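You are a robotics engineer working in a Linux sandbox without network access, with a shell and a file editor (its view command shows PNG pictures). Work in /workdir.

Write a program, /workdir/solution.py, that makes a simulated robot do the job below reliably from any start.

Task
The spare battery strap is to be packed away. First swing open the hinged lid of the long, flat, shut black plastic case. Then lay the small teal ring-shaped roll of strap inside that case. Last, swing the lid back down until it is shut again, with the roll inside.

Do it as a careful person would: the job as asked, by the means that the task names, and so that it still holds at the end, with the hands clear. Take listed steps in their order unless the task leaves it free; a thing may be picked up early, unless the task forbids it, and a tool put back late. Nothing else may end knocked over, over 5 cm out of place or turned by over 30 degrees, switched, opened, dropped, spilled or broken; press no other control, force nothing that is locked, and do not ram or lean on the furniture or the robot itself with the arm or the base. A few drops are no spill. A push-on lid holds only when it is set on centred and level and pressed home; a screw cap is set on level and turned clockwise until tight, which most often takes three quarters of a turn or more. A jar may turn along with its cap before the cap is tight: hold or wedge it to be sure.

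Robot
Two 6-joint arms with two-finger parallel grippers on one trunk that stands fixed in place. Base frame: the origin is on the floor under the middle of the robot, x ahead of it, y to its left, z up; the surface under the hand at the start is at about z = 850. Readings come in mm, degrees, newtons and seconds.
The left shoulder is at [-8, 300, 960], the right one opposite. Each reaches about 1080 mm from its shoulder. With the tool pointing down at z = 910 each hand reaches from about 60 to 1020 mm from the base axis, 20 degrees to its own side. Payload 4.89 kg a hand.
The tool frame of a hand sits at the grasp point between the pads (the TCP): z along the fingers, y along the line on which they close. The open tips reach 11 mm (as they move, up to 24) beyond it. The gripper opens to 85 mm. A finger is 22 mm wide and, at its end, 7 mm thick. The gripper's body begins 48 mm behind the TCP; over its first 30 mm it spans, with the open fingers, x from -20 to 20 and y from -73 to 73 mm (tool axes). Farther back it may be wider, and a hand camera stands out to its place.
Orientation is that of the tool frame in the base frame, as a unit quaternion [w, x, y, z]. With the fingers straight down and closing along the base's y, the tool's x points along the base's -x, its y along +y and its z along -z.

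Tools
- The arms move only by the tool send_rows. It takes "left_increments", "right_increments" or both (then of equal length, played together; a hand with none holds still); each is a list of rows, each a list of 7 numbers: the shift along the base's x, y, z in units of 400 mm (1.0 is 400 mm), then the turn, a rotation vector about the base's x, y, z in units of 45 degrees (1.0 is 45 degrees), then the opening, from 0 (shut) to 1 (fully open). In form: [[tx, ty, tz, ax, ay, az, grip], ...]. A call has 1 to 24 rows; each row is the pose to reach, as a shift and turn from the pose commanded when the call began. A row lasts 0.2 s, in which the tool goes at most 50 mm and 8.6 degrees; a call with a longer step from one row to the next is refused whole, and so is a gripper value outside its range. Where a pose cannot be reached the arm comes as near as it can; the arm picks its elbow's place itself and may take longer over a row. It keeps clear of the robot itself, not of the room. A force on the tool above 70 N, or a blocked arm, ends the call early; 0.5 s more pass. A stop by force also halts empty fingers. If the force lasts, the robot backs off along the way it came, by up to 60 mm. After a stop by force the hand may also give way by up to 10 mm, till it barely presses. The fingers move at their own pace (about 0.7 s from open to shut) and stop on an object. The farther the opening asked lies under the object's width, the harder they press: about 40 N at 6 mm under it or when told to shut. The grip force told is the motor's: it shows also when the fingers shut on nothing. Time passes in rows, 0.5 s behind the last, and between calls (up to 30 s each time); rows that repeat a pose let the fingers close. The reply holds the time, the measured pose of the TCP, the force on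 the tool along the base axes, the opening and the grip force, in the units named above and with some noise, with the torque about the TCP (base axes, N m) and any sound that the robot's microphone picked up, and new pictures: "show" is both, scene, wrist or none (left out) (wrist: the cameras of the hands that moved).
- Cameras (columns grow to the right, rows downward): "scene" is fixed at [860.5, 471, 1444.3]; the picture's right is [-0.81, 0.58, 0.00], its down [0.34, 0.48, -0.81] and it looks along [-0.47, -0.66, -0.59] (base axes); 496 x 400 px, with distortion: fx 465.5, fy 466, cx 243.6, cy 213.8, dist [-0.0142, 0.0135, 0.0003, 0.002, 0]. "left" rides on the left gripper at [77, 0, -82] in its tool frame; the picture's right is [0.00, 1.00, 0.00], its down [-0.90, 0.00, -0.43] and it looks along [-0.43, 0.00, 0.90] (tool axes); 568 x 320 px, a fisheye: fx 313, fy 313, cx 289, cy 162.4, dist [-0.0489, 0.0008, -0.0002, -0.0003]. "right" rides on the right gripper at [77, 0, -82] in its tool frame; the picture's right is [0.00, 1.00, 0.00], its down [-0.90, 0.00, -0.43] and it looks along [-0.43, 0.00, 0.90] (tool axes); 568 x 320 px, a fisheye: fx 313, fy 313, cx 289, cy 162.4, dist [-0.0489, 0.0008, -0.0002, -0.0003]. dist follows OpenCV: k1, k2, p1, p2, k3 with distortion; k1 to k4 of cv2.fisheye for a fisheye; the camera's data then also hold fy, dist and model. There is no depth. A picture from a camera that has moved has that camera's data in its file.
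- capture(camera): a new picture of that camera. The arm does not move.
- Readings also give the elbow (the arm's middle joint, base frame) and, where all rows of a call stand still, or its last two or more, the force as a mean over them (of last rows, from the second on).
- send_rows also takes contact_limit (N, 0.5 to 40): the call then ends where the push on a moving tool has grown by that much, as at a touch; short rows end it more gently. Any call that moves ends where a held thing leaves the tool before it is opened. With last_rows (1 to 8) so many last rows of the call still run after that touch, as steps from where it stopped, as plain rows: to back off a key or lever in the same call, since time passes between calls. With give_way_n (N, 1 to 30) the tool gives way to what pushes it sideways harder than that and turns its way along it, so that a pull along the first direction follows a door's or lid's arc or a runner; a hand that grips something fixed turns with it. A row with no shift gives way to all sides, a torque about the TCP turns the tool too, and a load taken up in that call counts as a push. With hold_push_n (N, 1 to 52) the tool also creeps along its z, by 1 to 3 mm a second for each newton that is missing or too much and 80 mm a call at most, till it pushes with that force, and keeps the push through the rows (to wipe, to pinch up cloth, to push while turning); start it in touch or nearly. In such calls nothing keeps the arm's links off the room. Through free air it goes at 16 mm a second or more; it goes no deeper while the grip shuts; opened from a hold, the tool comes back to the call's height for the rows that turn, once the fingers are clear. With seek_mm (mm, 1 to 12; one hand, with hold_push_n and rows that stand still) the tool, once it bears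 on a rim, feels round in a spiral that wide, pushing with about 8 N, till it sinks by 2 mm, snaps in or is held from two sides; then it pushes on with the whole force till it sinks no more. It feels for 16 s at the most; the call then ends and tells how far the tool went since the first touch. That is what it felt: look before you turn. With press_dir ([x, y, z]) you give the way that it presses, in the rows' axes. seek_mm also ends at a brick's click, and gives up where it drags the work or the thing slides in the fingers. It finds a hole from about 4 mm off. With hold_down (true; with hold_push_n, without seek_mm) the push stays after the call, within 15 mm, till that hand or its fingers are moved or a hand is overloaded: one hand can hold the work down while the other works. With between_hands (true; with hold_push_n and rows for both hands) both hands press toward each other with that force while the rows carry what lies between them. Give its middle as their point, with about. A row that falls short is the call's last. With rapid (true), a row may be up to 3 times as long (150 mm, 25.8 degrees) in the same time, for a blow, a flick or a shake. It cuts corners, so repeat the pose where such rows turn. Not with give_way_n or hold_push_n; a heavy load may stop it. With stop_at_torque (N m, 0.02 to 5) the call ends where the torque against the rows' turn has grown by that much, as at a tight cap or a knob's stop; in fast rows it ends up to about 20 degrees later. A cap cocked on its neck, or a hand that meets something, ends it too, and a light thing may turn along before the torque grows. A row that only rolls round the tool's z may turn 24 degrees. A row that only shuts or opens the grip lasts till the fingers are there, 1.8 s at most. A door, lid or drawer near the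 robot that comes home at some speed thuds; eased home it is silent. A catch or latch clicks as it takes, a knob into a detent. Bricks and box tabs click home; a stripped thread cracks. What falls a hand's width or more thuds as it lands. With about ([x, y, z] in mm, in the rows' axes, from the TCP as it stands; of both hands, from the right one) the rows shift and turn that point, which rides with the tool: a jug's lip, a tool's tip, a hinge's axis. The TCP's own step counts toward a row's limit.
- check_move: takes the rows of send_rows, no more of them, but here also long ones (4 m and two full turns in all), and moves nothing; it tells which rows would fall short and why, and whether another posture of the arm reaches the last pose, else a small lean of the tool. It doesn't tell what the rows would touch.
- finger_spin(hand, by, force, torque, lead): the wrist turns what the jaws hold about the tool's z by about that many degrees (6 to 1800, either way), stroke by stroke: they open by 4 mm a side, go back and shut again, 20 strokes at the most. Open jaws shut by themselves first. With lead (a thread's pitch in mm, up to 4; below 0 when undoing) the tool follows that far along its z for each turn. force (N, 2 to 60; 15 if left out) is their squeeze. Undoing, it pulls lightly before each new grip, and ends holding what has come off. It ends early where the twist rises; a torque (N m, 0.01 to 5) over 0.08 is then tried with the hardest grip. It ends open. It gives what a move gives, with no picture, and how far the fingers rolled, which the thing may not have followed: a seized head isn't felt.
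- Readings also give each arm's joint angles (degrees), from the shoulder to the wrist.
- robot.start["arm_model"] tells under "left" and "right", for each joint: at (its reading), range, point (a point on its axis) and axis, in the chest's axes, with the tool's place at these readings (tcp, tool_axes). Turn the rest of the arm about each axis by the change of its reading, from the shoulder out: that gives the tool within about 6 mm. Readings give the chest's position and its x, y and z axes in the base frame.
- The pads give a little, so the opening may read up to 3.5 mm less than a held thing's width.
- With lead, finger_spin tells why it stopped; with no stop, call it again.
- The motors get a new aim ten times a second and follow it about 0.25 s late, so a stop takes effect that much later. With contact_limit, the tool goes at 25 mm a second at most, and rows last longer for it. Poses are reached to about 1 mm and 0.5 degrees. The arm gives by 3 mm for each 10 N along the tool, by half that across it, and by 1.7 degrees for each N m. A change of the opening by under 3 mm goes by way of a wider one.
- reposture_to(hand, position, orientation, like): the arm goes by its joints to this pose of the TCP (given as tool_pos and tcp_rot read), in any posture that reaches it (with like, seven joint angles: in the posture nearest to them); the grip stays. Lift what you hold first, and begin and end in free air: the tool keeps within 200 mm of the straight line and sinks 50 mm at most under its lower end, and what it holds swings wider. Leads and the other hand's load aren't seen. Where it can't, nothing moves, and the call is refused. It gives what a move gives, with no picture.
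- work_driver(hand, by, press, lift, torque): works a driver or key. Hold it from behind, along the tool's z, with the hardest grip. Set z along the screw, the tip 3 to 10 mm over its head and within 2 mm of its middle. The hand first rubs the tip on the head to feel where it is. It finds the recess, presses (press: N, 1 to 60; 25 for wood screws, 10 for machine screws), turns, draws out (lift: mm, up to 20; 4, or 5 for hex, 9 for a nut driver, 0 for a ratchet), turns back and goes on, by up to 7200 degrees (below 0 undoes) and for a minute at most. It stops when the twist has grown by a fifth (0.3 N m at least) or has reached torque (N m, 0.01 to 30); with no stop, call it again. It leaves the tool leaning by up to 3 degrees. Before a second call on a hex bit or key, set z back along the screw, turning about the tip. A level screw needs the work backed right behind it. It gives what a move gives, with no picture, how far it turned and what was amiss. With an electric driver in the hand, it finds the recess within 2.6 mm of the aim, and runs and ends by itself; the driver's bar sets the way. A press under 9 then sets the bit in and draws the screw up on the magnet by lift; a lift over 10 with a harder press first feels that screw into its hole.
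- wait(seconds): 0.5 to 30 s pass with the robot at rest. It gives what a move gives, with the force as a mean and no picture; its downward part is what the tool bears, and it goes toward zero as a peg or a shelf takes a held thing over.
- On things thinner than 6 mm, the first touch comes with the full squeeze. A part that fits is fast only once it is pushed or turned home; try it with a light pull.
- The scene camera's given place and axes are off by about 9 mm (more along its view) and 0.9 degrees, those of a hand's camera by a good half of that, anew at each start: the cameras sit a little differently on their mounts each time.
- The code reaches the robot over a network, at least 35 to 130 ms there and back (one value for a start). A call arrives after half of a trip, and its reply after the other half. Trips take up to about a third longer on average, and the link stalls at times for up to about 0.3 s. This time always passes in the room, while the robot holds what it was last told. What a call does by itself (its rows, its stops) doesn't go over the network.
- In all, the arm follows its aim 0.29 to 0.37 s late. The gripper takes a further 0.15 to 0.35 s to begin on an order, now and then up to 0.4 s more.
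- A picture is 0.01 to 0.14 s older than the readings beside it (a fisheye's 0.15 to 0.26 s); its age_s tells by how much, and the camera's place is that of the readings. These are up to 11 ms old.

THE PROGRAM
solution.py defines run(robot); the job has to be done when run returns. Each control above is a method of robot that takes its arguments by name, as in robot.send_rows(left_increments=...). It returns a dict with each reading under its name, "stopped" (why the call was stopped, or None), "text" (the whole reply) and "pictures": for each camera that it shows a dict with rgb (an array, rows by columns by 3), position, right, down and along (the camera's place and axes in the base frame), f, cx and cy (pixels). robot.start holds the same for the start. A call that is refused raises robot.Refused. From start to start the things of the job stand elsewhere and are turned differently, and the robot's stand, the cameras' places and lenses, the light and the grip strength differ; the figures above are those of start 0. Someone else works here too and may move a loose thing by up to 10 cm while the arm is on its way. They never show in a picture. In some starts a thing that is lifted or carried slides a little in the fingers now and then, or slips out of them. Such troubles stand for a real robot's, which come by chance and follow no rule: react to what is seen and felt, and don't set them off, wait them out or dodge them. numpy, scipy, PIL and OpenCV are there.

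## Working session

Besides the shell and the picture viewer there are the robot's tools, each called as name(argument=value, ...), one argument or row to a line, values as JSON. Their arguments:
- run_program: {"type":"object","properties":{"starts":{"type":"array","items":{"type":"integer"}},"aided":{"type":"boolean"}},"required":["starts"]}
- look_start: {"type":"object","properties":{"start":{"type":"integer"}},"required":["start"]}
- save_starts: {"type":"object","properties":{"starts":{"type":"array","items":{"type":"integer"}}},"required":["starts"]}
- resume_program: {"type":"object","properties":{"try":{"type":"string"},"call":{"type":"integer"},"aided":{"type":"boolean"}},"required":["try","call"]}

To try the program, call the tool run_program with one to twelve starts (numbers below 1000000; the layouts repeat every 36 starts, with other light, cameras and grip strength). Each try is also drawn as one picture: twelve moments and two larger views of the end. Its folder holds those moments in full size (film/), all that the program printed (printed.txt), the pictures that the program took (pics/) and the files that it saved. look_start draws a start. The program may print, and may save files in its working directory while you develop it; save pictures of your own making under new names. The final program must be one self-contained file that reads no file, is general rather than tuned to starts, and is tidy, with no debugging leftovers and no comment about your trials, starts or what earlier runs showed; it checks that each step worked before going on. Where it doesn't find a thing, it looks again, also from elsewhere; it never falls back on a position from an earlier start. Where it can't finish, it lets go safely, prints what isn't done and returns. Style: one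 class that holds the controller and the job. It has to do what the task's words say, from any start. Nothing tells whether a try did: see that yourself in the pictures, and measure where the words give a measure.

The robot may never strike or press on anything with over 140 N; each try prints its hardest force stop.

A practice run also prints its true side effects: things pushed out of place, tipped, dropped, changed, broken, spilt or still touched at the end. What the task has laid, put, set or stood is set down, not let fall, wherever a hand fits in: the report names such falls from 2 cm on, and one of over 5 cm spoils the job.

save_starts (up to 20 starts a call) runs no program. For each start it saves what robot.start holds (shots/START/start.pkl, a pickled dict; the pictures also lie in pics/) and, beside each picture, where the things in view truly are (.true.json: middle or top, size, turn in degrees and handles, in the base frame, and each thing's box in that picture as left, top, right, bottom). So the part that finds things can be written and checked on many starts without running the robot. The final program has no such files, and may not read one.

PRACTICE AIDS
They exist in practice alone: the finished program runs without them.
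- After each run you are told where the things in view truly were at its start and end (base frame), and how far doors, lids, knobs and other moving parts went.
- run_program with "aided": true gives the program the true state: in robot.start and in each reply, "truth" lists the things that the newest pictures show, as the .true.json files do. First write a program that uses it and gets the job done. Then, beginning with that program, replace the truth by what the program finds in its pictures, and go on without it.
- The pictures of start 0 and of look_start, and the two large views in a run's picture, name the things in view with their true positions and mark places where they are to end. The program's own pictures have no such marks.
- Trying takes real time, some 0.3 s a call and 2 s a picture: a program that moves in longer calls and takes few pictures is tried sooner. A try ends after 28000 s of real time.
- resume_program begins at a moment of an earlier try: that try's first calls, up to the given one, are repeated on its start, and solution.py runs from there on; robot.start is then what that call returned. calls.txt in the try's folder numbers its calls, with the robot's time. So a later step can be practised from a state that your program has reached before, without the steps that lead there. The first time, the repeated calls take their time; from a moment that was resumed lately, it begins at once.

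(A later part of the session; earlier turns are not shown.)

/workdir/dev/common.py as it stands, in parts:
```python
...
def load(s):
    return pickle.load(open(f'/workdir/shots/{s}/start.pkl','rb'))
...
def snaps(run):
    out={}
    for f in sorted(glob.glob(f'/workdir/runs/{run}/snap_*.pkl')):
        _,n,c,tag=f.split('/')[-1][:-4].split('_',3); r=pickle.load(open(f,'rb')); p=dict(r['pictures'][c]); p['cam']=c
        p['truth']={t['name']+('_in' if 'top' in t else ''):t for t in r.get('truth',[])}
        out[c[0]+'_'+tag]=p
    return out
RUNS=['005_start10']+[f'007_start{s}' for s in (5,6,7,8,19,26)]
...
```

```bash
cd /workdir && cat dev/aided2.py && cat dev/common.py
```

```text
import numpy as np, cv2, pickle
from scipy.spatial.transform import Rotation as Rot
DOWN = np.diag([-1.0, 1.0, -1.0])
def rot(axis, deg): return Rot.from_rotvec(np.radians(deg)*np.asarray(axis,float)).as_matrix()
class B:
    def __init__(s, robot):
        s.r=robot; s.last=robot.start; s.cmd={}; s.grip={'left':1.0,'right':1.0}; s.n=0
        for h in ('left','right'): s.cmd[h]=s.pose(h)
    def pose(s,h):
        w,x,y,z=s.last[h+'_tcp_rot']
        return np.array(s.last[h+'_tool_pos'],float), Rot.from_quat([x,y,z,w]).as_matrix()
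    def rows(s,h,poses,grip):
        p0,R0=s.cmd[h]
        return [[*((p-p0)/400).tolist(), *(np.degrees(Rot.from_matrix(R@R0.T).as_rotvec())/45).tolist(), float(grip)] for p,R in poses]
    def play(s,h,poses,grip=None,**kw):
        if grip is not None: s.grip[h]=grip
        for i in range(0,len(poses),24):
            part=poses[i:i+24]
            s.last=s.r.send_rows(**{h+'_increments':s.rows(h,part,s.grip[h])},**kw)
            if s.last['stopped']:
                print('STOP',s.last['stopped']); s.cmd[h]=s.pose(h); return False
            s.cmd[h]=part[-1]
        return True
    def line(s,h,p,R=None,step=45,turn=8):
        p0,R0=s.cmd[h]; p=np.asarray(p,float); R=R0 if R is None else R
        rv=Rot.from_matrix(R@R0.T).as_rotvec()
        n=int(max(1,np.ceil(np.linalg.norm(p-p0)/step),np.ceil(np.degrees(np.linalg.norm(rv))/turn)))
        return [(p0+(p-p0)*k/n, Rot.from_rotvec(rv*k/n).as_matrix()@R0) for k in range(1,n+1)]
    def move(s,h,p,R=None,grip=None,step=45,hold=0,**kw):
        L=s.line(h,p,R,step)
        return s.play(h,L+[L[-1]]*hold,grip,**kw)
    def say(s,h,tag=''):
        l=s.last; p,R=s.pose(h)
        print(tag,'t',l['clock'],'pos',p,'err',np.round(p-s.cmd[h][0],1),'aerr',np.round(np.degrees(Rot.from_matrix(R@s.cmd[h][1].T).as_rotvec()),1),'F',l[h+'_wrist_force'],'T',l[h+'_wrist_torque'],'w',l[h+'_grip_width'],'gf',l[h+'_grasp_force'],[(k,v) for k,v in l.items() if 'sound' in k or 'heard' in k])
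    def snap(s,c,tag=''):
        r=s.r.capture(camera=c); s.n+=1
        pickle.dump({k:v for k,v in r.items()},open(f'snap_{s.n:02d}_{c}_{tag}.pkl','wb'))
        for t in r.get('truth',[]):
            if t['name'] in('battery case lid','battery case','hook and loop roll') and 'top' not in t: print('   ',{k:t[k] for k in t if k in('name','centre','now','yaw','tilt','handles','pivot')})
        return r
    def true(s,name,r=None):
        for t in (r or s.r.start)['truth']:
            if t['name']==name and 'top' not in t: return t
def H_(yaw,tilt): return rot([0,0,1],yaw)@rot([0,1,0],-tilt)@DOWN
def extra(b): 
    x=[l for l in b.last['text'].split('\n') if not l.startswith(('left','right','chest','clock'))]
    if x: print('   EXTRA',x)
def run(robot):
    b=B(robot)
    lid=b.true('battery case lid'); H=np.array(lid['handles'][0]); P=np.array(lid['pivot'])
    roll=np.array(b.true('hook and loop roll')['centre'])
    C=P+[-59,0,4]
    def view(h,target,yaw,tilt,dist,tag):
        R=H_(yaw,tilt); cam=target-R@np.array([-0.43,0,0.9])*dist; p=cam-R@np.array([77,0,-82])
        b.move(h,p,R,hold=3); b.say(h,tag); return b.snap(h,tag)
    h='right'
    b.move('left',[480,250,1150],DOWN)
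    view(h,C,0,0,290,'v1'); view(h,C,50,0,300,'v2'); view(h,C,-50,0,300,'v3'); view(h,C+[-20,0,0],0,-20,230,'v4')
    b.move(h,[420,-420,1120],DOWN,hold=3); b.snap(h,'park')
    view('left',C,-70,0,300,'l1'); view('left',C,-20,0,280,'l2'); 
    b.move('left',[480,250,1150],DOWN,hold=3); b.snap('left','park')
    view(h,H+[20,0,0],0,0,190,'v5')
    T=40
    R=H_(0,T)
    def tcp(corner,R): return corner-R@np.array([-11,0,22.0])
    G=tcp(H+[3.5,0,-1],R)
    b.move(h,G+[-15,0,45],R,hold=3); r=b.snap(h,'v6')
    b.move(h,G+[-15,0,0],R,hold=2,grip=0.62); b.say(h)
    b.move(h,G,R,hold=2,step=5,contact_limit=4); b.say(h)
    b.move(h,G,R,grip=0.42,hold=1); b.say(h,'grip')
    def swing(d):
        p0,R0=b.cmd[h]
        L=[(P+rot([0,1,0],a)@(p0-P),rot([0,1,0],a)@R0) for a in np.linspace(0,d,11)[1:]]
        b.play(h,L+[L[-1]]*3); b.say(h,f'swung{d}'); extra(b); b.snap(h,f'hold{d}')
    swing(50)
    b.play(h,[b.cmd[h]],grip=0.62)
    out=rot([0,1,0],50)@np.array([-1.0,0,0]); R=H_(0,40); G=P+out*(120.5+22.3)
    b.move(h,b.cmd[h][0]+out*8); b.move(h,G+out*8,R); b.move(h,G,R,hold=2,step=4); b.move(h,G,R,grip=0.42); b.say(h,'regrip')
    swing(39)
    b.play(h,[b.cmd[h]],grip=0.65); b.say(h,'rel'); extra(b)
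    b.move(h,b.cmd[h][0]+[-10,0,35],H_(0,0)); b.move(h,P+[-120,0,190],DOWN,grip=1.0)
    view(h,C+[40,0,20],0,10,330,'o1'); view(h,C+[20,0,20],55,5,340,'o2')
    b.move(h,[420,-420,1120],DOWN)
    h='left'
    far=np.hypot(*(roll[:2]-[60,420]))
    tilt=15 if far<930 else 28
    yaw=-80 if (roll[1]-C[1]<230 and far<850) or roll[1]-C[1]>420 else -20
    R=H_(yaw,tilt)
    for k in range(3):
        for up in (150,60,0):
            G=np.array([*roll[:2],852])-R@np.array([0,0,22.5])+[0,0,11*np.sin(np.radians(tilt))]
            if up: b.move(h,G-R[:,2]*up,R,hold=3,grip=1.0)
            else: b.move(h,G-R[:,2]*20,R,grip=0.68,hold=1); b.move(h,G,R,step=5,contact_limit=5,hold=1)
            b.say(h,f'over{up}'); extra(b); r=b.snap(h,f'roll{up}')
            t=b.true('hook and loop roll',r)
            new=np.array(t['centre']) if t else roll
            moved=np.linalg.norm(new-roll)>3 or not t; roll=new
            if moved and up<100: break
        if not moved: break
    b.move(h,b.cmd[h][0],R,grip=0.0); b.say(h,'grip'); extra(b)
    up=b.cmd[h][0]+[0,0,45]
    b.move(h,up,R,step=15,hold=2); b.say(h,'lift'); extra(b); b.snap(h,'held')
    y=max(C[1]+250,up[1]-60)
    R2=H_(0,tilt); Q=np.array([C[0]-12,C[1]+50,0])-R2@np.array([0,0,22.5]); Q[2]=up[2]
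    b.move(h,[up[0]-20,y,up[2]],R,step=25); extra(b); b.move(h,[Q[0],C[1]+250,up[2]],R2,step=25); extra(b)
    b.move(h,Q,R2,step=25,hold=3); b.say(h,'above'); extra(b); b.snap(h,'above')
    b.move(h,Q-[0,0,30],R2,step=10); b.move(h,Q-[0,0,46],R2,step=2,contact_limit=3); b.say(h,'set'); extra(b); b.snap(h,'set')
    b.move(h,b.cmd[h][0],grip=0.65); b.say(h,'open'); extra(b)
    b.move(h,b.cmd[h][0]+[-10,0,70],R2,step=20,hold=3); b.say(h,'up'); b.snap(h,'placed')
    b.move(h,b.cmd[h][0]+[-50,0,100],R2,grip=1.0,hold=3); b.snap(h,'placed2')
    b.move(h,[480,250,1150],DOWN)
    h='right'
    view(h,C+[40,0,20],0,10,330,'o3')
    def push(a,r=100,off=5):
        Q=rot([0,1,0],a); return (P+Q@np.array([-r,0,off])-DOWN@np.array([11,0,24.0]),DOWN)
    s=push(100)[0]
    b.move(h,s+[-60,0,70],DOWN,grip=0.0); b.move(h,s+[0,0,50],DOWN); b.say(h,'behind'); extra(b)
    b.move(h,s,DOWN,step=10,contact_limit=5); b.say(h,'behind'); extra(b)
    for a in (50,5):
        a0={50:100,5:50}[a]
        b.play(h,[push(x) for x in np.arange(a0-5,a-1,-5)]+[push(a)]*3); b.say(h,f'push{a}'); extra(b); b.snap('scene')
    b.move(h,push(0)[0]-[0,0,3],step=0.6,contact_limit=4); b.say(h,'press'); extra(b)
    b.move(h,b.cmd[h][0]+[0,0,60],DOWN,step=20); 
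    b.grip[h]=1.0
    view(h,C,0,0,290,'end')
    print(' '*3000)
import pickle, json, glob, numpy as np
def load(s):
    return pickle.load(open(f'/workdir/shots/{s}/start.pkl','rb'))
def truth(s):
    out={}
    for c in ('scene','left','right'):
        for t in json.load(open(f'/workdir/shots/{s}/pics/000_{c}.true.json'))['things']:
            k=t['name']+('_in' if 'top' in t else '')
            out.setdefault(k,dict(t,seen=[]))
            if 'box' in t: out[k]['seen'].append(c)
    return out
import cv2
def project(pic,P):
    P=np.asarray(P,float); A=np.array([pic['right'],pic['down'],pic['along']],float)
    q=(P-np.asarray(pic['position']))@A.T
    k=list(pic.get('dist',[0]*5))
    if pic.get('model')=='fisheye':
        r=np.hypot(q[...,0],q[...,1])+1e-9; th=np.arctan2(r,q[...,2]); t2=th*th
        s=th*(1+t2*(k[0]+t2*(k[1]+t2*(k[2]+t2*k[3]))))/r
        x,y=q[...,0]*s,q[...,1]*s
    else:
        a,b=q[...,0]/q[...,2],q[...,1]/q[...,2]; r2=a*a+b*b; s=1+r2*(k[0]+r2*(k[1]+r2*k[4]))
        x=a*s+2*k[2]*a*b+k[3]*(r2+2*a*a); y=b*s+k[2]*(r2+2*b*b)+2*k[3]*a*b
    return np.stack([pic['cx']+pic['f']*x,pic['cy']+pic.get('fy',pic['f'])*y],-1)
def topview(pic,x0,x1,y0,y1,z,res):
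    X,Y=np.meshgrid(np.arange(x0,x1,res),np.arange(y0,y1,res),indexing='ij')
    uv=project(pic,np.stack([X,Y,np.full_like(X,z,dtype=float)],-1)).astype(np.float32)
    return cv2.remap(pic['rgb'],uv[...,0],uv[...,1],cv2.INTER_CUBIC)
def loadpic(f):
    p=json.load(open(f.replace('.png','.json'))); p['rgb']=cv2.imread(f)[:,:,::-1].copy(); return p
def ray(pic,uv):
    K=np.array([[pic['f'],0,pic['cx']],[0,pic['fy'],pic['cy']],[0,0,1.]]); uv=np.array(uv,float).reshape(-1,1,2); D=np.array(pic['dist'],float)
    n=(cv2.fisheye.undistortPoints(uv,K,D) if pic['model']=='fisheye' else cv2.undistortPoints(uv,K,D)).reshape(-1,2)
    d=np.c_[n,np.ones(len(n))]@np.array([pic['right'],pic['down'],pic['along']]); return d/np.linalg.norm(d,axis=1)[:,None]
def tri(obs):
    A=np.zeros((3,3));b=np.zeros(3);L=[]
    for pic,uv in obs:
        d=ray(pic,uv)[0];M=np.eye(3)-np.outer(d,d);A+=M;b+=M@pic['position'];L.append((M,pic['position']))
    p=np.linalg.solve(A,b);return np.round(p),[round(np.linalg.norm(M@(p-o)),1) for M,o in L]
from scipy.spatial.transform import Rotation as Rot
def snaps(run):
    out={}
    for f in sorted(glob.glob(f'/workdir/runs/{run}/snap_*.pkl')):
        _,n,c,tag=f.split('/')[-1][:-4].split('_',3); r=pickle.load(open(f,'rb')); p=dict(r['pictures'][c]); p['cam']=c
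        p['truth']={t['name']+('_in' if 'top' in t else ''):t for t in r.get('truth',[])}
        out[c[0]+'_'+tag]=p
    return out
RUNS=['005_start10']+[f'007_start{s}' for s in (5,6,7,8,19,26)]
def edges(lo,hi,n=12):
    lo,hi=np.array(lo,float),np.array(hi,float);E=[]
    for a in range(3):
        for i in (0,1):
            for j in (0,1):
                p=np.zeros((n,3));p[:,a]=np.linspace(lo[a],hi[a],n);p[:,(a+1)%3]=(lo,hi)[i][(a+1)%3];p[:,(a+2)%3]=(lo,hi)[j][(a+2)%3];E.append(p)
    return E
```

```bash
cd /workdir && cat dev/vis.py && cat dev/t5.py && cat dev/mont.py
```

```text
from common import *
from scipy.optimize import least_squares
from scipy.ndimage import map_coordinates
M=np.array([[0,1,0],[-.9026,0,-.4305],[-.4305,0,.9026]])
def rz(a): return Rot.from_euler('z',a,degrees=True).as_matrix()
def ry(a): return Rot.from_euler('y',a,degrees=True).as_matrix()
HINGE=np.array([59.,0,37])
BODY=np.array([[-59,-135,0.5],[59,135,34.]]); LID=np.array([[-117.5,-134.5,-2],[-0.5,134.5,3.3]]); TAB=np.array([[-127.5,-20,-2.5],[-117.5,20,2.5]])
def mkview(p,cam=None,width=85.2):
    v=dict(p); v['cam']=cam or p['cam']; v['axes']=np.array([p['right'],p['down'],p['along']],float); v['width']=width
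    R=v['axes'].T@M; v['tool']=(p['position']-R@[77,0,-82],R)
    g=p['rgb'].astype(np.float32); v['light']=np.sqrt(cv2.GaussianBlur((g[...,0]+g[...,1])/2,(0,0),0.6)+10)
    return v
def proj(v,P,m):
    A=Rot.from_rotvec(m[3:],degrees=True).as_matrix()@v['axes']
    return project(dict(v,position=v['position']+m[:3]@v['axes'],right=A[0],down=A[1],along=A[2]),P)
def eye(v,m): return v['position']+m[:3]@v['axes']
def boxes(c):
    o=np.array(c[:3]);R=rz(c[3]); h=o+R@HINGE; L=R@ry(c[4])
    return [(o,R,BODY),(h,L,LID),(h,L,TAB)]
PAD=np.array([[-11,0,-26],[11,7,11.]])
def pads(v):
    w=v['width']/2
    return [(*v['tool'],np.sort((PAD+[0,w,0])*[1,s,1],axis=0)) for s in (1,-1)]
def fingers(v,g=6):
    w=v['width']/2
    B=[[[-11-g,w-g,-30],[11+g,w+14+g,11+g]],[[-20,w-g,-70],[20,w+36,-24+g]]]
    return [(*v['tool'],np.sort(np.array(b)*[1,s,1],axis=0)) for b in B for s in (1,-1)]
def hits(e,P,bs):
    out=np.zeros(len(P),bool)
    for o,R,b in bs:
        a=(e-o)@R; d=(P-e)@R+1e-9; t=(b[:,None]-a)/d
        out|=np.maximum(t.min(0).max(1),0)<t.max(0).min(1)
    return out
def rim(b,step,trim,axes):
    P=[];T=[];N=[]
    for a in axes:
        s=np.arange(b[0,a]+trim,b[1,a]-trim+.01,step)
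        for i in (0,1):
            for j in (0,1):
                p=np.zeros((len(s),3));p[:,a]=s;p[:,a-2]=b[i,a-2];p[:,a-1]=b[j,a-1];P.append(p);T.append(np.tile(np.eye(3)[a],(len(s),1)))
    return np.vstack(P),np.vstack(T)
def trace(v,m,box,allb,occ,reach,step=6,trim=9,axes=(0,1)):
    o,R,b=box; L,T=rim(b,step,trim,axes); P=o+L@R.T; e=eye(v,m)
    n=np.cross(T@R.T,P-e); n/=np.linalg.norm(n,axis=1)[:,None]; n*=np.sign(((P-o-R@b.mean(0))*n).sum(1))[:,None]
    uv=proj(v,P,m); d=proj(v,P+T@R.T,m)-uv; d=d[:,::-1]*[1,-1]; d*=np.sign((d*(proj(v,P+n,m)-uv)).sum(1))[:,None]/np.linalg.norm(d,axis=1)[:,None]
    H,W=v['light'].shape
    ok=~hits(e,P+0.3*n,allb)&~hits(e,P+2*n,allb)&~hits(e,P+n,occ)&(uv>3).all(1)&(uv<[W-4,H-4]).all(1)
    L,uv,d=L[ok],uv[ok],d[ok]
    s=np.arange(-reach-2.5,reach+2.51,.25); q=uv[:,None]+s[:,None]*d[:,None]
    I=map_coordinates(v['light'],[q[...,1],q[...,0]],order=1,mode='nearest')
    g=(I[:,13:-7]-I[:,7:-13]+0.5*(I[:,16:-4]-I[:,4:-16]))*(I[:,:-20]<11.5)*(1-0.3*(s[10:-10]/reach)**2)
    k=g.argmax(1) if len(g) else np.zeros(0,int); good=(g[np.arange(len(g)),k]>0.9)&(k>0)&(k<g.shape[1]-1)
    return L[good],(uv+s[10:-10][k][:,None]*d)[good],d[good],len(L)
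def fit(views,case,mounts,sig_case,free=(),usepads=False,reaches=(16,8,3,2),verbose=False,sm=(3,3,3,.35,.35,.35)):
    x0=np.concatenate([case,[0]]+[np.zeros(6) for h in free]); sig=np.concatenate([sig_case,[1.0]]+[sm for h in free]); x=np.concatenate([case,[0]]+[mounts[h] for h in free])
    def unpack(x): return x[:5],dict(mounts,**{h:x[6+6*i:12+6*i] for i,h in enumerate(free)})
    for reach in reaches:
        c,ms=unpack(x); obs=[]; tot=0
        for v in views:
            bs=boxes(c); m=ms[v['cam']]
            for i in range(3):
                L,uv,d,n=trace(v,m,bs[i],bs,fingers(v) if v['cam']!='scene' else [],reach); obs.append((v,i,L,uv,d)); tot+=n
            if usepads and reach<=usepads and v['cam'] in free:
                for i,pb in enumerate(pads(v)):
                    L,uv,d,n=trace(v,m,pb,[pb],[],reach*2,3,3.4,(0,1,2)); k=np.abs(L[:,1])<v['width']/2+5
                    obs.append((v,3+i,L[k],uv[k],d[k]))
        def res(x):
            c,ms=unpack(x); bs=boxes(c); r=[]
            for v,i,L,uv,d in obs:
                o,R,_=(bs+pads(v))[i]; r.append(((proj(v,o+L@R.T,ms[v['cam']])-uv)*d).sum(1)-x[5])
            return np.concatenate(r)
        for it in range(3):
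            r=res(x); J=np.stack([(res(x+1e-3*e)-r)/1e-3 for e in np.eye(len(x))],1)
            w=1/(1+(r/(reach/4))**2)
            x=x-np.linalg.solve(J.T@(w[:,None]*J)+np.diag(sig**-2.),J.T@(w*r)+(x-x0)/sig**2)
    r=res(x); c,ms=unpack(x)
    return c,ms,dict(bias=x[5],inl=(np.abs(r)<1).sum()/tot,med=np.median(np.abs(r)),obs=obs,r=r)
from vis import *
p=loadpic('/workdir/runs/003_start2/pics/011_scene.png'); r=mkview(loadpic('/workdir/runs/003_start2/pics/010_right.png'),'right')
p2=loadpic('/workdir/runs/004_start2/pics/007_left.png'); r2=mkview(loadpic('/workdir/runs/004_start2/pics/009_right.png'),'right')
o=[]
for p,r in ((p,r),(p2,r2)):
    t,R=r['tool']; X,Zz=np.meshgrid(np.arange(-100,150,.4),np.arange(-300,40,.4))
    uv=project(p,t+np.stack([X,0*X,Zz],-1)@R.T).astype(np.float32); im=cv2.remap((255*(p['rgb']/255.)**.6).astype(np.uint8),uv[...,0],uv[...,1],cv2.INTER_CUBIC)
    for x in range(-100,150,20): cv2.line(im,(int((x+100)/.4),0),(int((x+100)/.4),900),(0,160,0)); cv2.putText(im,str(x),(int((x+100)/.4),12),0,.4,(255,255,0))
    for z in range(-300,40,20): cv2.line(im,(0,int((z+300)/.4)),(900,int((z+300)/.4)),(0,160,0)); cv2.putText(im,str(z),(0,int((z+300)/.4)),0,.4,(255,255,0))
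    o.append(im)
cv2.imwrite('v.png',np.hstack(o)[:,:,::-1])
T=[]
for s in range(36):
    d=load(s); c=truth(s)['hook and loop roll']['centre']
    for cam in ('left','scene'):
        p=d['pictures'][cam]; u=project(p,c); im=cv2.getRectSubPix(p['rgb'],(44,44),tuple(u))
        R,G,B=np.moveaxis(cv2.GaussianBlur(im.astype(np.float32),(0,0),.7),-1,0); m=(G-R>0.04*(G+R)+4)&(B>0.55*G)&(B<1.15*G)
        T.append(cv2.resize(np.hstack([im,np.repeat(m[...,None],3,2).astype(np.uint8)*255]),None,fx=2,fy=2,interpolation=cv2.INTER_NEAREST))
cv2.imwrite('v2.png',np.vstack([np.hstack(T[i:i+8]) for i in range(0,72,8)])[:,:,::-1])
import sys, cv2, numpy as np
# usage: mont.py out ncols scale gamma files...
out,n,sc,g=sys.argv[1],int(sys.argv[2]),float(sys.argv[3]),float(sys.argv[4])
ims=[cv2.imread(f) for f in sys.argv[5:]]
H=max(i.shape[0] for i in ims);W=max(i.shape[1] for i in ims)
o=[]
for f,i in zip(sys.argv[5:],ims):
    c=np.zeros((H,W,3),np.uint8);c[:i.shape[0],:i.shape[1]]=(255*(i/255.)**g).astype(np.uint8)
    c=cv2.resize(c,None,fx=sc,fy=sc,interpolation=cv2.INTER_CUBIC if sc>1 else cv2.INTER_AREA)
    cv2.putText(c,f.replace('runs/','').replace('pics/','')[-32:],(3,12),0,0.45,(0,255,0),1);o.append(c)
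while len(o)%n:o.append(np.zeros_like(o[0]))
cv2.imwrite(out,np.vstack([np.hstack(o[i:i+n]) for i in range(0,len(o),n)]))
```

```bash
cd /workdir && ls runs/007_start6 runs/007_start6/pics && cat dev/t3.py dev/t4.py | head -150; python3 dev/mont.py dev/v.png 3 0.9 0.8 runs/007_start6/pics/*_{left,right}.png
```

```text
runs/007_start6:
calls.txt
film
film.png
pics
printed.txt
snap_01_right_v1.pkl
snap_02_right_v2.pkl
snap_03_right_v3.pkl
snap_04_right_v4.pkl
snap_05_right_park.pkl
snap_06_left_l1.pkl
snap_07_left_l2.pkl
snap_08_left_park.pkl
snap_09_right_v5.pkl
snap_10_right_v6.pkl
snap_11_right_hold50.pkl
snap_12_right_hold39.pkl
snap_13_right_o1.pkl
snap_14_right_o2.pkl
snap_15_left_roll150.pkl
snap_16_left_roll60.pkl
snap_17_left_roll0.pkl
snap_18_left_held.pkl
snap_19_left_above.pkl
snap_20_left_set.pkl
snap_21_left_placed.pkl
snap_22_left_placed2.pkl
snap_23_right_o3.pkl
snap_24_scene_.pkl
snap_25_scene_.pkl
snap_26_right_end.pkl
solution.py

runs/007_start6/pics:
000_left.json
000_left.png
000_right.json
000_right.png
000_scene.json
000_scene.png
003_right.json
003_right.png
006_right.json
006_right.png
008_right.json
008_right.png
011_right.json
011_right.png
013_right.json
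013_right.png
016_left.json
016_left.png
018_left.json
018_left.png
021_left.json
021_left.png
023_right.json
023_right.png
026_right.json
026_right.png
032_right.json
032_right.png
040_right.json
040_right.png
046_right.json
046_right.png
049_right.json
049_right.png
053_left.json
053_left.png
055_left.json
055_left.png
058_left.json
058_left.png
062_left.json
062_left.png
068_left.json
068_left.png
071_left.json
071_left.png
075_left.json
075_left.png
077_left.json
077_left.png
081_right.json
081_right.png
087_scene.json
087_scene.png
089_scene.json
089_scene.png
094_right.json
094_right.png
from vis import *
import vis
from collections import defaultdict
np.set_printoptions(precision=2,suppress=True,linewidth=200)
Z={h:np.zeros(6) for h in ('left','right','scene')}
D=[]
for run in RUNS:
    S=snaps(run); V={k:mkview(p) for k,p in S.items()}
    c0=np.array([*S['r_v1']['truth']['battery case_in']['top'][:2],850,0,0]); D.append((V,c0))
vs=['r_v1','r_v2','r_v3','r_v4','r_v5','r_v6','r_park','l_l1','l_l2','l_park']
def cost(show=False):
    tot=0; E=[]
    for V,c0 in D:
        c,ms,i=fit([V[k] for k in vs],c0,Z,[30,30,10,10,.01],['right','left'],0,reaches=(16,6,2))
        tot+=np.log1p((i['r']/.4)**2).mean(); E.append([*(c-c0),i['bias'],i['inl'],i['med']])
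    if show: print(np.array(E))
    return tot
best=cost(True)
P=[(LID,0,0),(LID,1,0),(LID,1,2),(LID,0,2),(TAB,0,0),(BODY,0,0),(BODY,0,2),(LID,None,1),(BODY,None,1)]
def ch(p,d):
    if p[1] is None: p[0][:,1]+=[-d,d]
    else: p[0][p[1],p[2]]+=d
for step in (.5,.5,.25):
    for p in P:
        for d in (step,-step):
            ch(p,d); c=cost()
            if c<best: best=c; break
            ch(p,-d)
    print(best,LID.tolist(),TAB.tolist(),BODY.tolist())
cost(True)
from vis import *
np.set_printoptions(precision=2,suppress=True,linewidth=200)
Z={h:np.zeros(6) for h in ('left','right','scene')}
def tcp_err(m):
    q=M@(np.array([0,0,17.])-[77,0,-82]); return M.T@(Rot.from_rotvec(m[3:],degrees=True).as_matrix()@(q-m[:3])-q)
D=[]
vs=['r_0','l_0','r_v1','r_v2','r_v3','r_v4','r_v5','r_v6','r_park','l_l1','l_l2','l_park']
for run in RUNS:
    S=snaps(run); V={k:mkview(p) for k,p in S.items()}; st=load(int(run.split('start')[1]))
    V['r_0']=mkview(st['pictures']['right'],'right'); V['l_0']=mkview(st['pictures']['left'],'left')
    c0=np.array([*S['r_v1']['truth']['battery case_in']['top'][:2],850,0,0])
    c,ms,i=fit([V[k] for k in vs],c0,Z,[.05,.05,.01,.01,.01],['right','left'],0); D.append((V,c0,ms))
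pickle.dump({r:d[2] for r,d in zip(RUNS,D)},open('ref_mounts.pkl','wb'))
# pad residual by edge
from collections import defaultdict
for V,c0,ms in D:
  for h in 'rl':
    acc=defaultdict(list)
    for k in vs:
        if k[0]!=h: continue
        v=V[k]; m=ms[v['cam']]
        for s,pb in zip('+-',pads(v)):
            L,uv,d,n=trace(v,m,pb,[pb],[],9,3,3.4,(0,1,2)); P=pb[0]+L@pb[1].T
            r=-((proj(v,P,m)-uv)*d).sum(1)*np.linalg.norm(P-v['position'],axis=1)/313
            for l,e in zip(L,r): acc[s+('far' if l[0]==-11 else 'tipnear' if l[0]==11 and l[2]==11 else 'tip' if l[2]==11 else 'other')].append(e)
    print(h,{k:round(float(np.median(a)),1) for k,a in sorted(acc.items()) if 'other' not in k})
for name,vs,pd,sz in (('0,2,3,6',['r_0','r_v2','r_v3','r_v6'],0,10),('0,2,3,6 z',['r_0','r_v2','r_v3','r_v6'],0,1),('0,1,2,3,6',['r_0','r_v1','r_v2','r_v3','r_v6'],0,10),('0,2,3,4,6',['r_0','r_v4','r_v2','r_v3','r_v6'],0,10),('0,2,4,6',['r_0','r_v4','r_v2','r_v6'],0,10),('0,1,6 pad',['r_0','r_v1','r_v6'],16,10),('0,2,3,4,6 pad',['r_0','r_v4','r_v2','r_v3','r_v6'],8,10)):
    E=[]
    for V,c0,ref in D:
        c,ms,i=fit([V[k] for k in vs],c0+[3,-3,0,1,0],Z,[30,30,sz,10,.01],['right'],pd,sm=(4,4,4,.35,.35,.35)); E.append([*(c-c0)[:4],i['inl']])
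    print(name,np.mean(E,0),np.std(E,0))
for name,vs,pd in (('l0',['l_0'],0),('l0 park',['l_0','l_park'],0),('l0 l1',['l_0','l_l1'],0),('l0 pad',['l_0','l_park'],16)):
    E=[]
    for V,c0,ref in D:
        c,ms,i=fit([V[k] for k in vs],c0,Z,[.01]*5,['left'],pd,sm=(4,4,4,.35,.35,.35)); E.append([*(tcp_err(ms['left'])-tcp_err(ref['left'])),i['inl']])
    print(name,np.mean(E,0),np.std(E,0))
```

View /workdir/start0/pics/000_scene.png

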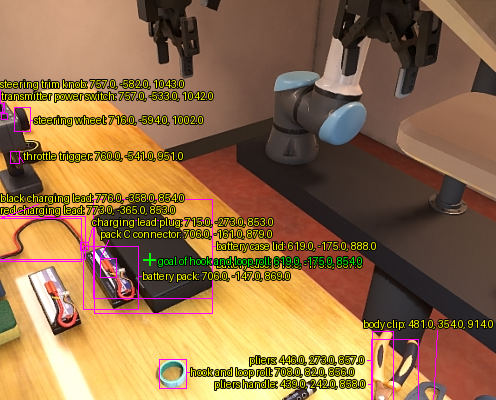

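```bash
cd /workdir && P=runs/007_start6/pics; python3 dev/mont.py dev/v.png 3 0.9 0.8 $P/000_left.png $P/000_right.png $P/003_right.png $P/026_right.png $P/046_right.png $P/021_left.png $P/053_left.png $P/055_left.png $P/058_left.png $P/062_left.png $P/068_left.png $P/075_left.png $P/077_left.png $P/081_right.png $P/094_right.png
```

```text
(no output)
```

View /workdir/dev/v.png

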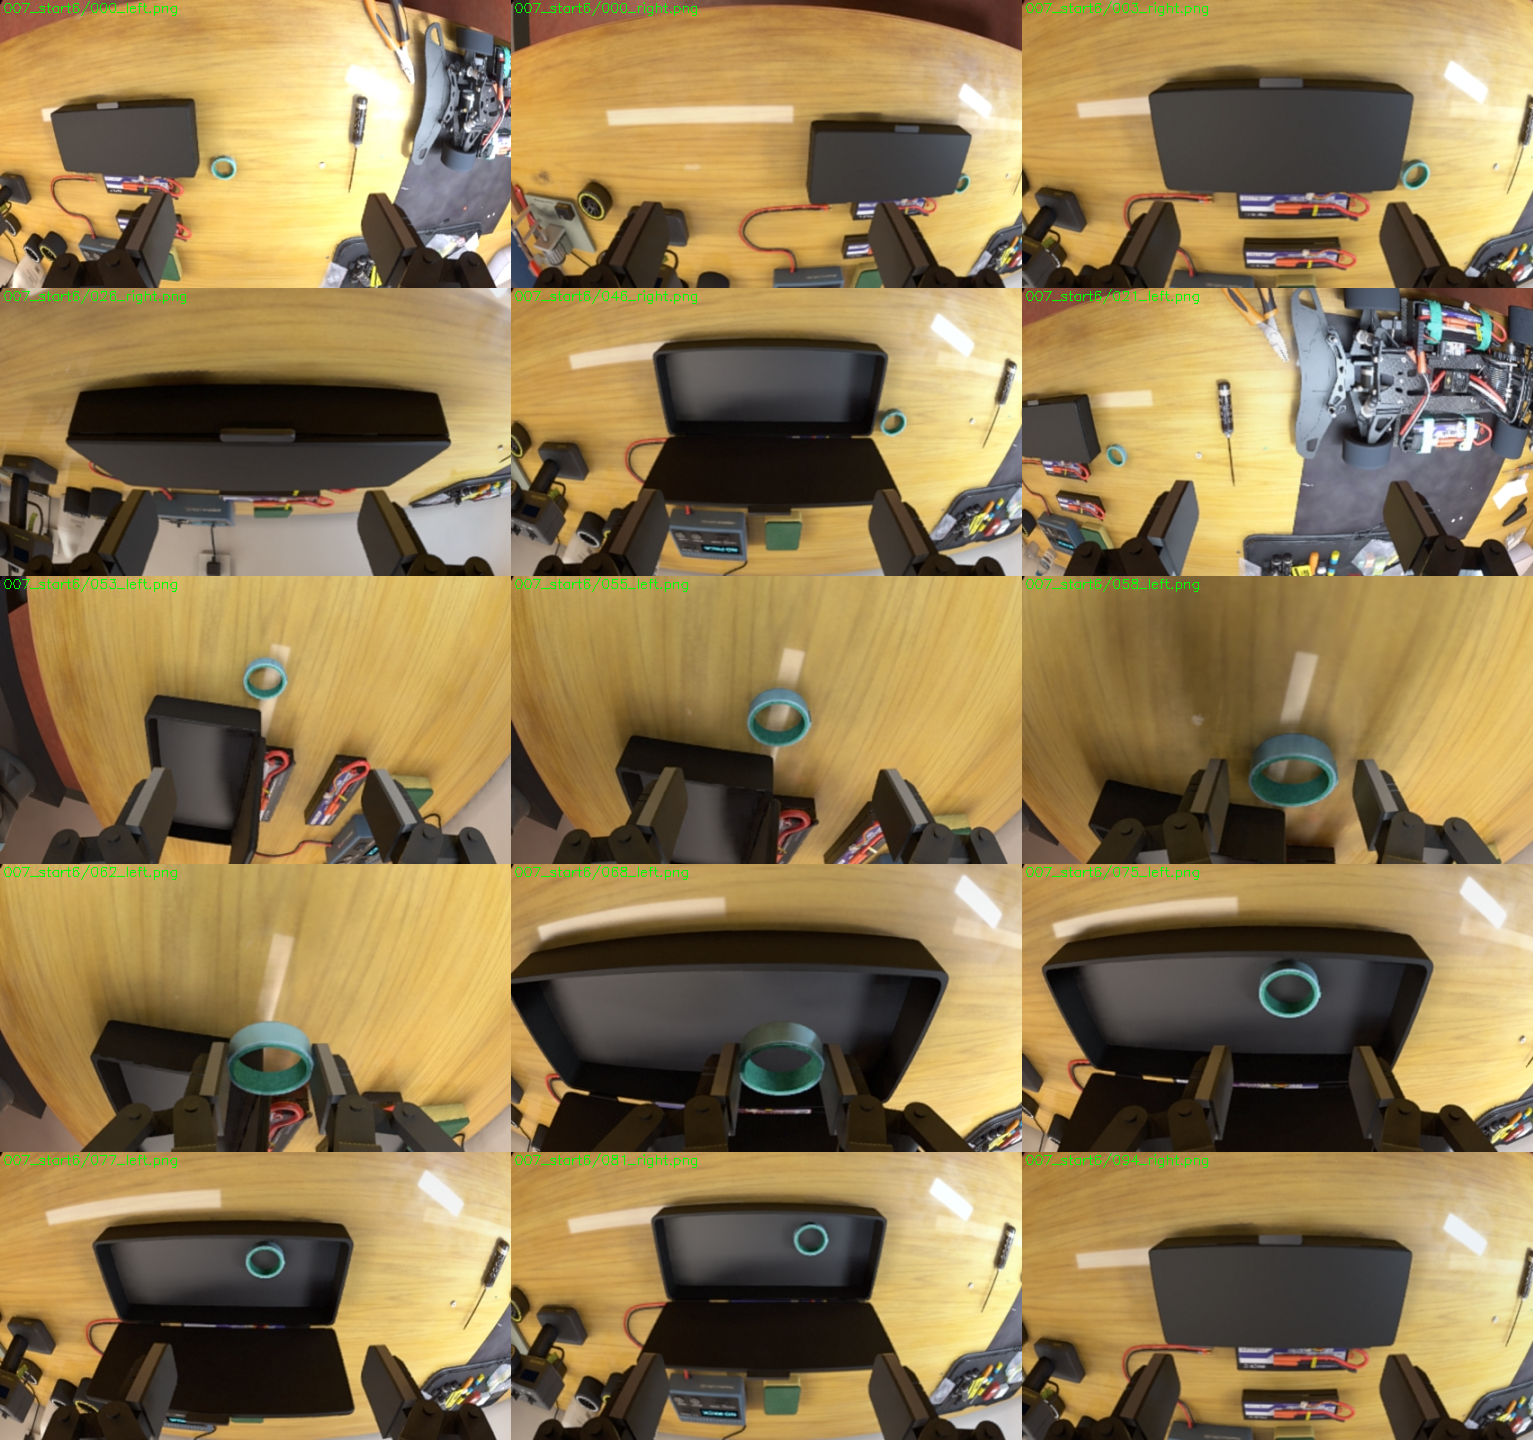

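```bash
cd /workdir/dev && cat > per.py <<'EOF'
from itertools import product
import cv2
import numpy as np
from scipy.ndimage import map_coordinates
from scipy.spatial.transform import Rotation

BENCH = 850.0
BODY = np.array([[-59.0, -135.0, 0.5], [59.0, 135.0, 34.0]])
HINGE = np.array([59.0, 0.0, 37.0])
LID = np.array([[-117.5, -134.5, -2.0], [-0.5, 134.5, 3.3]])
TAB = np.array([[-127.5, -20.0, -2.5], [-117.5, 20.0, 2.5]])
PAD_EDGES = np.array([[[-6.5, 42.6, 11.0], [6.5, 42.6, 11.0]],
                      [[-11.0, 42.6, 6.0], [-11.0, 42.6, -16.0]],
                      [[9.4, 43.6, 9.4], [9.4, 47.6, 9.4]]])
PAD_MIDDLE = np.array([0, 46.0, -5.0])
FINGER = np.array([[[-14, -3, -30], [14, 17, 14]], [[-20, -3, -70], [20, 36, -20]]], float)

class P:
    @staticmethod
    def turn(axis, angle):
        return Rotation.from_euler(axis, angle, degrees=True).as_matrix()

    @staticmethod
    def project(view, points):
        q = (points - view["eye"]) @ view["axes"].T
        radius = np.hypot(q[..., 0], q[..., 1]) + 1e-9
        t, terms = np.arctan2(radius, q[..., 2]), list(view["dist"])
        if view["model"] != "fisheye":
            t, terms = np.tan(np.minimum(t, 1.0)), terms[:2]
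        scale = t * np.polyval(terms[::-1] + [1.0], t * t) / radius
        return q[..., :2] * scale[..., None] * [view["f"], view["fy"]] + [view["cx"], view["cy"]]

    @staticmethod
    def sample(image, pixels, outside=0.0):
        return map_coordinates(image, [pixels[..., 1], pixels[..., 0]], order=1, cval=outside)

    def prepare(self, picture, tool, shift=np.zeros(3), width=85.2):
        view = dict(picture, tool=tool, width=width)
        view["axes"] = np.array([picture[k] for k in ("right", "down", "along")], float)
        view["eye"] = picture["position"] + shift @ view["axes"]
        red, green, blue = cv2.split(cv2.GaussianBlur(picture["rgb"].astype(np.float32), (0, 0), 0.6))
        light = np.sqrt((red + green) / 2 + 10)
        view["light"] = light / np.percentile(light, 80)
        view["dark"] = np.clip((0.82 - view["light"]) / 0.2, 0, 1)
        teal = np.clip(((green - red) / (green + red + 20) - 0.01) / 0.08, 0, 1)
        view["teal"] = teal * (blue > 0.55 * green) * (blue < 1.2 * green)
        return view

    @staticmethod
    def outward(view, points, tangents, middles):
        normals = np.cross(tangents, points - view["eye"])
        sides = np.sign(np.sum((points - middles) * normals, axis=1))
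        return normals * (sides / np.linalg.norm(normals, axis=1))[:, None]

    @staticmethod
    def covered(view, points, boxes):
        hit = np.zeros(len(points), bool)
        for origin, axes, box in boxes:
            t = (box[:, None] - (view["eye"] - origin) @ axes) / ((points - view["eye"]) @ axes + 1e-9)
            hit |= np.maximum(t.min(0).max(1), 0) < t.max(0).min(1)
        return hit

    def parts(self, case):
        origin, axes = case[:3], self.turn("z", case[3])
        hinge, lid = origin + axes @ HINGE, axes @ self.turn("y", case[4])
        return [(origin, axes, BODY), (hinge, lid, LID), (hinge, lid, TAB)]

    def case_outline(self, view, case, step=6):
        parts, found = self.parts(case), []
        for (origin, axes, box), axis, i, j in product(parts, (0, 1), (0, 1), (0, 1)):
            corner = np.zeros(3)
            corner[[axis - 2, axis - 1]] = box[i, axis - 2], box[j, axis - 1]
            run = np.arange(box[0, axis] + 9, box[1, axis] - 8, step)
            points = origin + axes @ corner + np.outer(run, axes[:, axis])
            found.append([points, self.outward(view, points, axes[:, axis], origin + axes @ box.mean(0))])
        points, normals = np.concatenate(found, axis=1)
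        fingers = [(*view["tool"], (box + [0, view["width"] / 2, 0]) * [1, side, 1]) for box in FINGER for side in (1, -1)] if view["tool"] else []
        hidden = self.covered(view, points + 0.3 * normals, parts) | self.covered(view, points + 2 * normals, parts + fingers)
        return points, normals, ~hidden

    def pad_outline(self, view, shift):
        position, axes = view["tool"]
        found = []
        for edge, side in product(PAD_EDGES, (1, -1)):
            a, b, middle = position + ([*edge, PAD_MIDDLE] * np.array([1, side, 1])) @ axes.T - shift @ view["axes"]
            points = np.linspace(a, b, 8)
            found.append([points, self.outward(view, points, b - a, middle)])
        points, normals = np.concatenate(found, axis=1)
        return points, normals, np.ones(len(points), bool)

    def contrast(self, view, outline, shifts, gaps):
        points, normals, seen = outline
        score = 0.0
        for gap in gaps:
            inner, outer = (self.sample(view["dark"], self.project(view, (points + side * gap * normals)[seen] + shifts[:, None]), np.nan) for side in (-1, 1))
            score = score + np.nan_to_num(inner - outer).sum(1) / max(seen.sum(), 1)
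        return score / len(gaps)

    def fit(self, view, outline, guess, spread, reaches=(10, 5, 3, 2)):
        values, weight = np.append(guess, 0.0), np.append(spread, 1.0) ** -2.0
        start = values.copy()
        for reach in reaches:
            points, normals, seen = outline(view, values[:-1])
            pixels = self.project(view, points)
            across = self.project(view, points + normals) - pixels
            across /= np.linalg.norm(across, axis=1)[:, None]
            steps = np.arange(-reach, reach + 0.1, 0.25)
            light = {d: self.sample(view["light"], pixels[:, None] + (steps + d)[:, None] * across[:, None], np.nan) for d in (-2.5, -1, 1)}
            rise = (light[1] - light[-1]) * (light[-2.5] < 0.8) * (1 - 0.3 * (steps / reach) ** 2)
            seen = seen & np.isfinite(rise[:, len(steps) // 2])
            rise = np.nan_to_num(rise)
            offset = steps[rise.argmax(1)]
            good = seen & (rise.max(1) > 0.04) & (np.abs(offset) < reach)
            slope = [np.sum((self.project(view, outline(view, values[:-1] + 0.01 * e)[0]) - pixels) * across, 1) / 0.01 for e in np.eye(len(guess))]
            slope = np.column_stack(slope + [np.ones(len(points))])[good]
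            miss = offset[good] - values[-1]
            for _ in range(4):
                trusted = slope.T / (1 + (4 * miss / reach) ** 2)
                change = np.linalg.solve(trusted @ slope + np.diag(weight), trusted @ miss + weight * (start - values))
                values, miss = values + change, miss - slope @ change
        self.dbg = (pixels[good] + offset[good, None] * across[good], miss, pixels[seen], values[-1])
        return values[:-1], np.sum(np.abs(miss) < 1) / max(seen.sum(), 40)

    def calibrate(self, views):
        view = dict(views[-1], light=np.max([v["light"] for v in views], 0), dark=np.min([v["dark"] for v in views], 0))
        shifts = np.array(list(product(np.arange(-14, 14.1, 1.0), repeat=3)))
        score = self.contrast(view, self.pad_outline(view, np.zeros(3)), -shifts @ view["axes"], (1.0,))
        return self.fit(view, self.pad_outline, shifts[score.argmax()], [4, 4, 4], (4, 3, 2))

    def scan(self, view, case, span, step, yaws, lids):
        grid = np.arange(-span, span + 1, step)
        shifts = np.array(list(product(grid, grid, [0.0])))
        best = (-np.inf, case)
        for yaw, lid in product(yaws, lids):
            trial = np.array([*case[:3], case[3] + yaw, lid])
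            score = self.contrast(view, self.case_outline(view, trial, 16), shifts, (0.6 * step, 1.5 * step))
            if score.max() > best[0]:
                trial[:3] += shifts[score.argmax()]
                best = (score.max(), trial)
        return best
EOF
cat > u1.py <<'EOF'
from common import *
from per import *
import time
np.set_printoptions(precision=1,suppress=True,linewidth=200)
M=np.array([[0,1,0],[-.9026,0,-.4305],[-.4305,0,.9026]])
p=P()
def tool(pic):
    R=np.array([pic['right'],pic['down'],pic['along']],float).T@M; return (np.array(pic['position'])-R@[77,0,-82],R)
def mk(pic,sh=np.zeros(3)): return p.prepare(pic,tool(pic),sh)
if __name__=='__main__':
    from collections import defaultdict
    E=defaultdict(list)
    for run in RUNS:
        S=snaps(run); st=load(int(run.split('start')[1]))['pictures']; sh={}
        t=time.time()
        for h,k in (('right','r_park'),('left','l_park')):
            sh[h[0]],q=p.calibrate([mk(st[h]),mk(S[k])]); print(run,h,sh[h[0]],round(q,2),round(p.dbg[3],2),end=' | ')
        print(round(time.time()-t,1))
        for k in ('r_v1','r_v6','r_park','r_o1','r_o2','l_l1','l_placed2','r_o3','r_end'):
            if k not in S: continue
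            T=S[k]['truth']; c0=np.array([*T['battery case_in']['top'][:2],850,0,T['battery case lid']['now']])
            c,q=p.fit(mk(S[k],sh[k[0]]),p.case_outline,c0+[2,-2,0,1,1],[30,30,1,10,10]); E[k].append([*(c-c0),q*100])
    for k in E: print(k,np.mean(E[k],0),np.std(E[k],0),np.abs(E[k]).max(0)[:5],np.min(E[k],0)[5:])
EOF
python3 -c "
from common import *
S=snaps('007_start6'); print(S['r_o1']['truth']['battery case lid'],S['r_o1']['truth']['battery case'],S['r_o1']['truth']['battery case_in'])"; python3 u1.py
```

```text
{'name': 'battery case lid', 'centre': [630.0, -225.0, 946.0], 'handles': [[625.0, -225.0, 1011.0]], 'moves': 'turns', 'axis': [0.0, 1.0, 0.0], 'pivot': [633.0, -225.0, 887.0], 'now': 86.2, 'shut_open': [0.0, 92.0]} {'name': 'battery case', 'centre': [574.0, -225.0, 867.0], 'size': [270.0, 118.0, 34.0], 'yaw': -90.0, 'tilt': 0, 'foot_top_z': [850.0, 884.0]} {'name': 'battery case', 'top': [574.0, -225.0, 854.0], 'size': [256.0, 106.0], 'yaw': -90.0}
005_start10 right [1.5 6.7 4.6] 0.96 -0.23 | 005_start10 left [ 2.4  1.5 -3.7] 1.0 0.0 | 0.6
007_start5 right [3.7 6.6 6.6] 0.71 0.2 | 007_start5 left [-2.1  0.7 -3.8] 0.98 -0.02 | 0.4
007_start6 right [ 1.1 -0.2 10.2] 0.83 0.24 | 007_start6 left [-4.2  1.8 -0.6] 0.83 -0.11 | 0.5
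007_start7 right [7.6 0.5 1.7] 0.98 0.11 | 007_start7 left [-1.4 -1.8 -3.7] 1.0 0.01 | 0.5
007_start8 right [ 4.7 -0.4  8.3] 0.83 0.22 | 007_start8 left [ 2.2 -5.1  2.8] 0.98 0.28 | 0.5
007_start19 right [-0.  -2.6 -6.1] 1.0 0.19 | 007_start19 left [1.9 4.5 0.5] 1.0 -0.05 | 0.5
007_start26 right [4.4 0.3 5. ] 0.9 0.2 | 007_start26 left [  5.   -0.5 -10.8] 1.0 0.18 | 0.5
r_v1 [-0.7 -1.6 -0.5 -0.1 -1.2 84.4] [0.8 0.8 0.1 0.2 0.3 3.2] [1.8 2.9 0.7 0.3 1.8] [78.8]
r_v6 [-0.4 -1.5 -0.6 -0.  -0.3 83.5] [1.6 1.  0.2 0.3 0.2 1.8] [4.1 3.6 0.9 0.5 0.8] [80.6]
r_park [-3.1 -3.4 -0.2  0.1 -1.2 96.6] [2.3 1.7 0.1 0.3 0.5 5.9] [8.5 6.4 0.3 0.5 2.2] [82.5]
r_o1 [-1.7 -1.9 -0.3  0.   0.2 97.1] [1.3 1.  0.  0.2 0.1 3. ] [3.5 3.8 0.3 0.4 0.4] [92.7]
r_o2 [-0.4 -2.5 -0.6  0.1  0.4 92. ] [1.3 1.1 0.1 0.2 0.2 2.7] [2.1 4.  0.7 0.3 0.7] [85.5]
l_l1 [ 1.4 -1.7 -0.  -0.  -3.7 83.9] [0.9 1.1 0.1 0.3 1.3 1.9] [2.9 3.3 0.2 0.5 5.5] [82.2]
l_placed2 [ 1.   0.3 -0.2 -0.   0.6 96.8] [1.4 1.3 0.1 0.2 0.2 1.8] [3.6 2.4 0.3 0.4 1. ] [93.3]
r_o3 [-1.6 -1.9 -0.2  0.   0.1 97.8] [1.2 1.3 0.1 0.2 0.1 1.8] [3.4 3.9 0.3 0.4 0.3] [94.4]
r_end [-0.9 -1.6 -0.5 -0.  -0.6 88.4] [1.1 1.  0.2 0.2 0.3 2.1] [2.8 3.1 0.7 0.5 1. ] [84.6]
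```

```bash
cd /workdir/dev && cat > u2.py <<'EOF'
from u1 import *
ref=pickle.load(open('ref_mounts.pkl','rb'))
T=[]
for run in RUNS:
    S=snaps(run); st=load(int(run.split('start')[1]))['pictures']
    h,k='right','r_park'
    vs=[mk(st[h]),mk(S['r_v1']),mk(S[k])]
    sh,q=p.calibrate(vs); print(run,sh,q,ref[run][h],st[h]['f'],st[h]['cx'],st[h]['cy'])
    im=np.max([v['light'] for v in vs],0); im=cv2.cvtColor(cv2.resize(np.clip(im*230,0,255).astype(np.uint8),None,fx=4,fy=4,interpolation=cv2.INTER_CUBIC),cv2.COLOR_GRAY2BGR)
    for u in p.dbg[2]: cv2.circle(im,tuple(np.round(u*4+1.5).astype(int)),2,(0,0,255),-1)
    for u in p.dbg[0]: cv2.circle(im,tuple(np.round(u*4+1.5).astype(int)),1,(0,255,0),-1)
    T.append(np.hstack([im[780:,480:860],im[780:,1480:1860]]))
    c0=np.array([*S['r_v6']['truth']['battery case_in']['top'][:2],850,0,0])
    print('   ',p.fit(mk(S['r_v6'],sh),p.case_outline,c0,[30,30,1,10,10])[0]-c0,p.fit(mk(S['r_v6'],sh),p.case_outline,c0,[30,30,10,10,10])[0]-c0)
cv2.imwrite('v.png',np.vstack([np.hstack(T[i:i+2]) for i in (0,2,4)]))
EOF
python3 u2.py
```

```text
005_start10 [1.5 6.7 4.9] 1.0 [ 0.9  9.6  3.2 -0.  -0.3  0.1] 313.0 289.0 162.4
    [-4.  -0.2 -0.9 -0.3 -0.8] [ 0.8 -0.3 -3.5 -0.3  0.2]
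007_start5 [3.7 6.6 6.5] 0.9583333333333334 [ 2.2  7.2  4.5  0.  -0.5 -0. ] 313.0 289.0 162.4
    [-0.1 -1.2 -0.5 -0.1 -0.3] [ 2.2 -1.2 -1.7 -0.2  0.1]
007_start6 [ 1.1 -0.1 10.4] 1.0 [ 0.2 -0.4  8.3  0.3 -0.4  0.1] 313.0 289.0 162.4
    [-0.8 -1.2 -0.6 -0.2 -0.1] [ 2.  -1.2 -2.  -0.2  0.4]
007_start7 [7.6 0.5 1.9] 1.0 [ 6.7  0.6  0.4 -0.  -0.3 -0.2] 313.0 289.0 162.4
    [ 1.1 -1.1 -0.3  0.2 -0.4] [ 2.  -1.2 -0.7  0.2 -0.2]
007_start8 [ 4.7 -0.3  8.4] 0.7916666666666666 [ 3.9 -0.5  5.8  0.4 -0.6 -0.4] 313.0 289.0 162.4
    [-0.1 -3.7 -0.7  0.5 -0.3] [ 3.7 -3.6 -2.6  0.5  0.4]
007_start19 [-0.  -2.7 -6.3] 1.0 [-1.2 -2.8 -7.1  0.2 -0.6  0.1] 313.0 289.0 162.4
    [ 0.4 -2.1 -0.5 -0.4 -0.1] [ 1.3 -2.  -0.9 -0.4  0. ]
007_start26 [4.4 0.3 5. ] 1.0 [ 4.  -0.2  3.6  0.3 -0.1 -0.1] 313.0 289.0 162.4
    [ 0.8 -0.7 -0.6  0.2 -0.1] [ 2.9 -0.5 -1.6  0.1  0.2]
```

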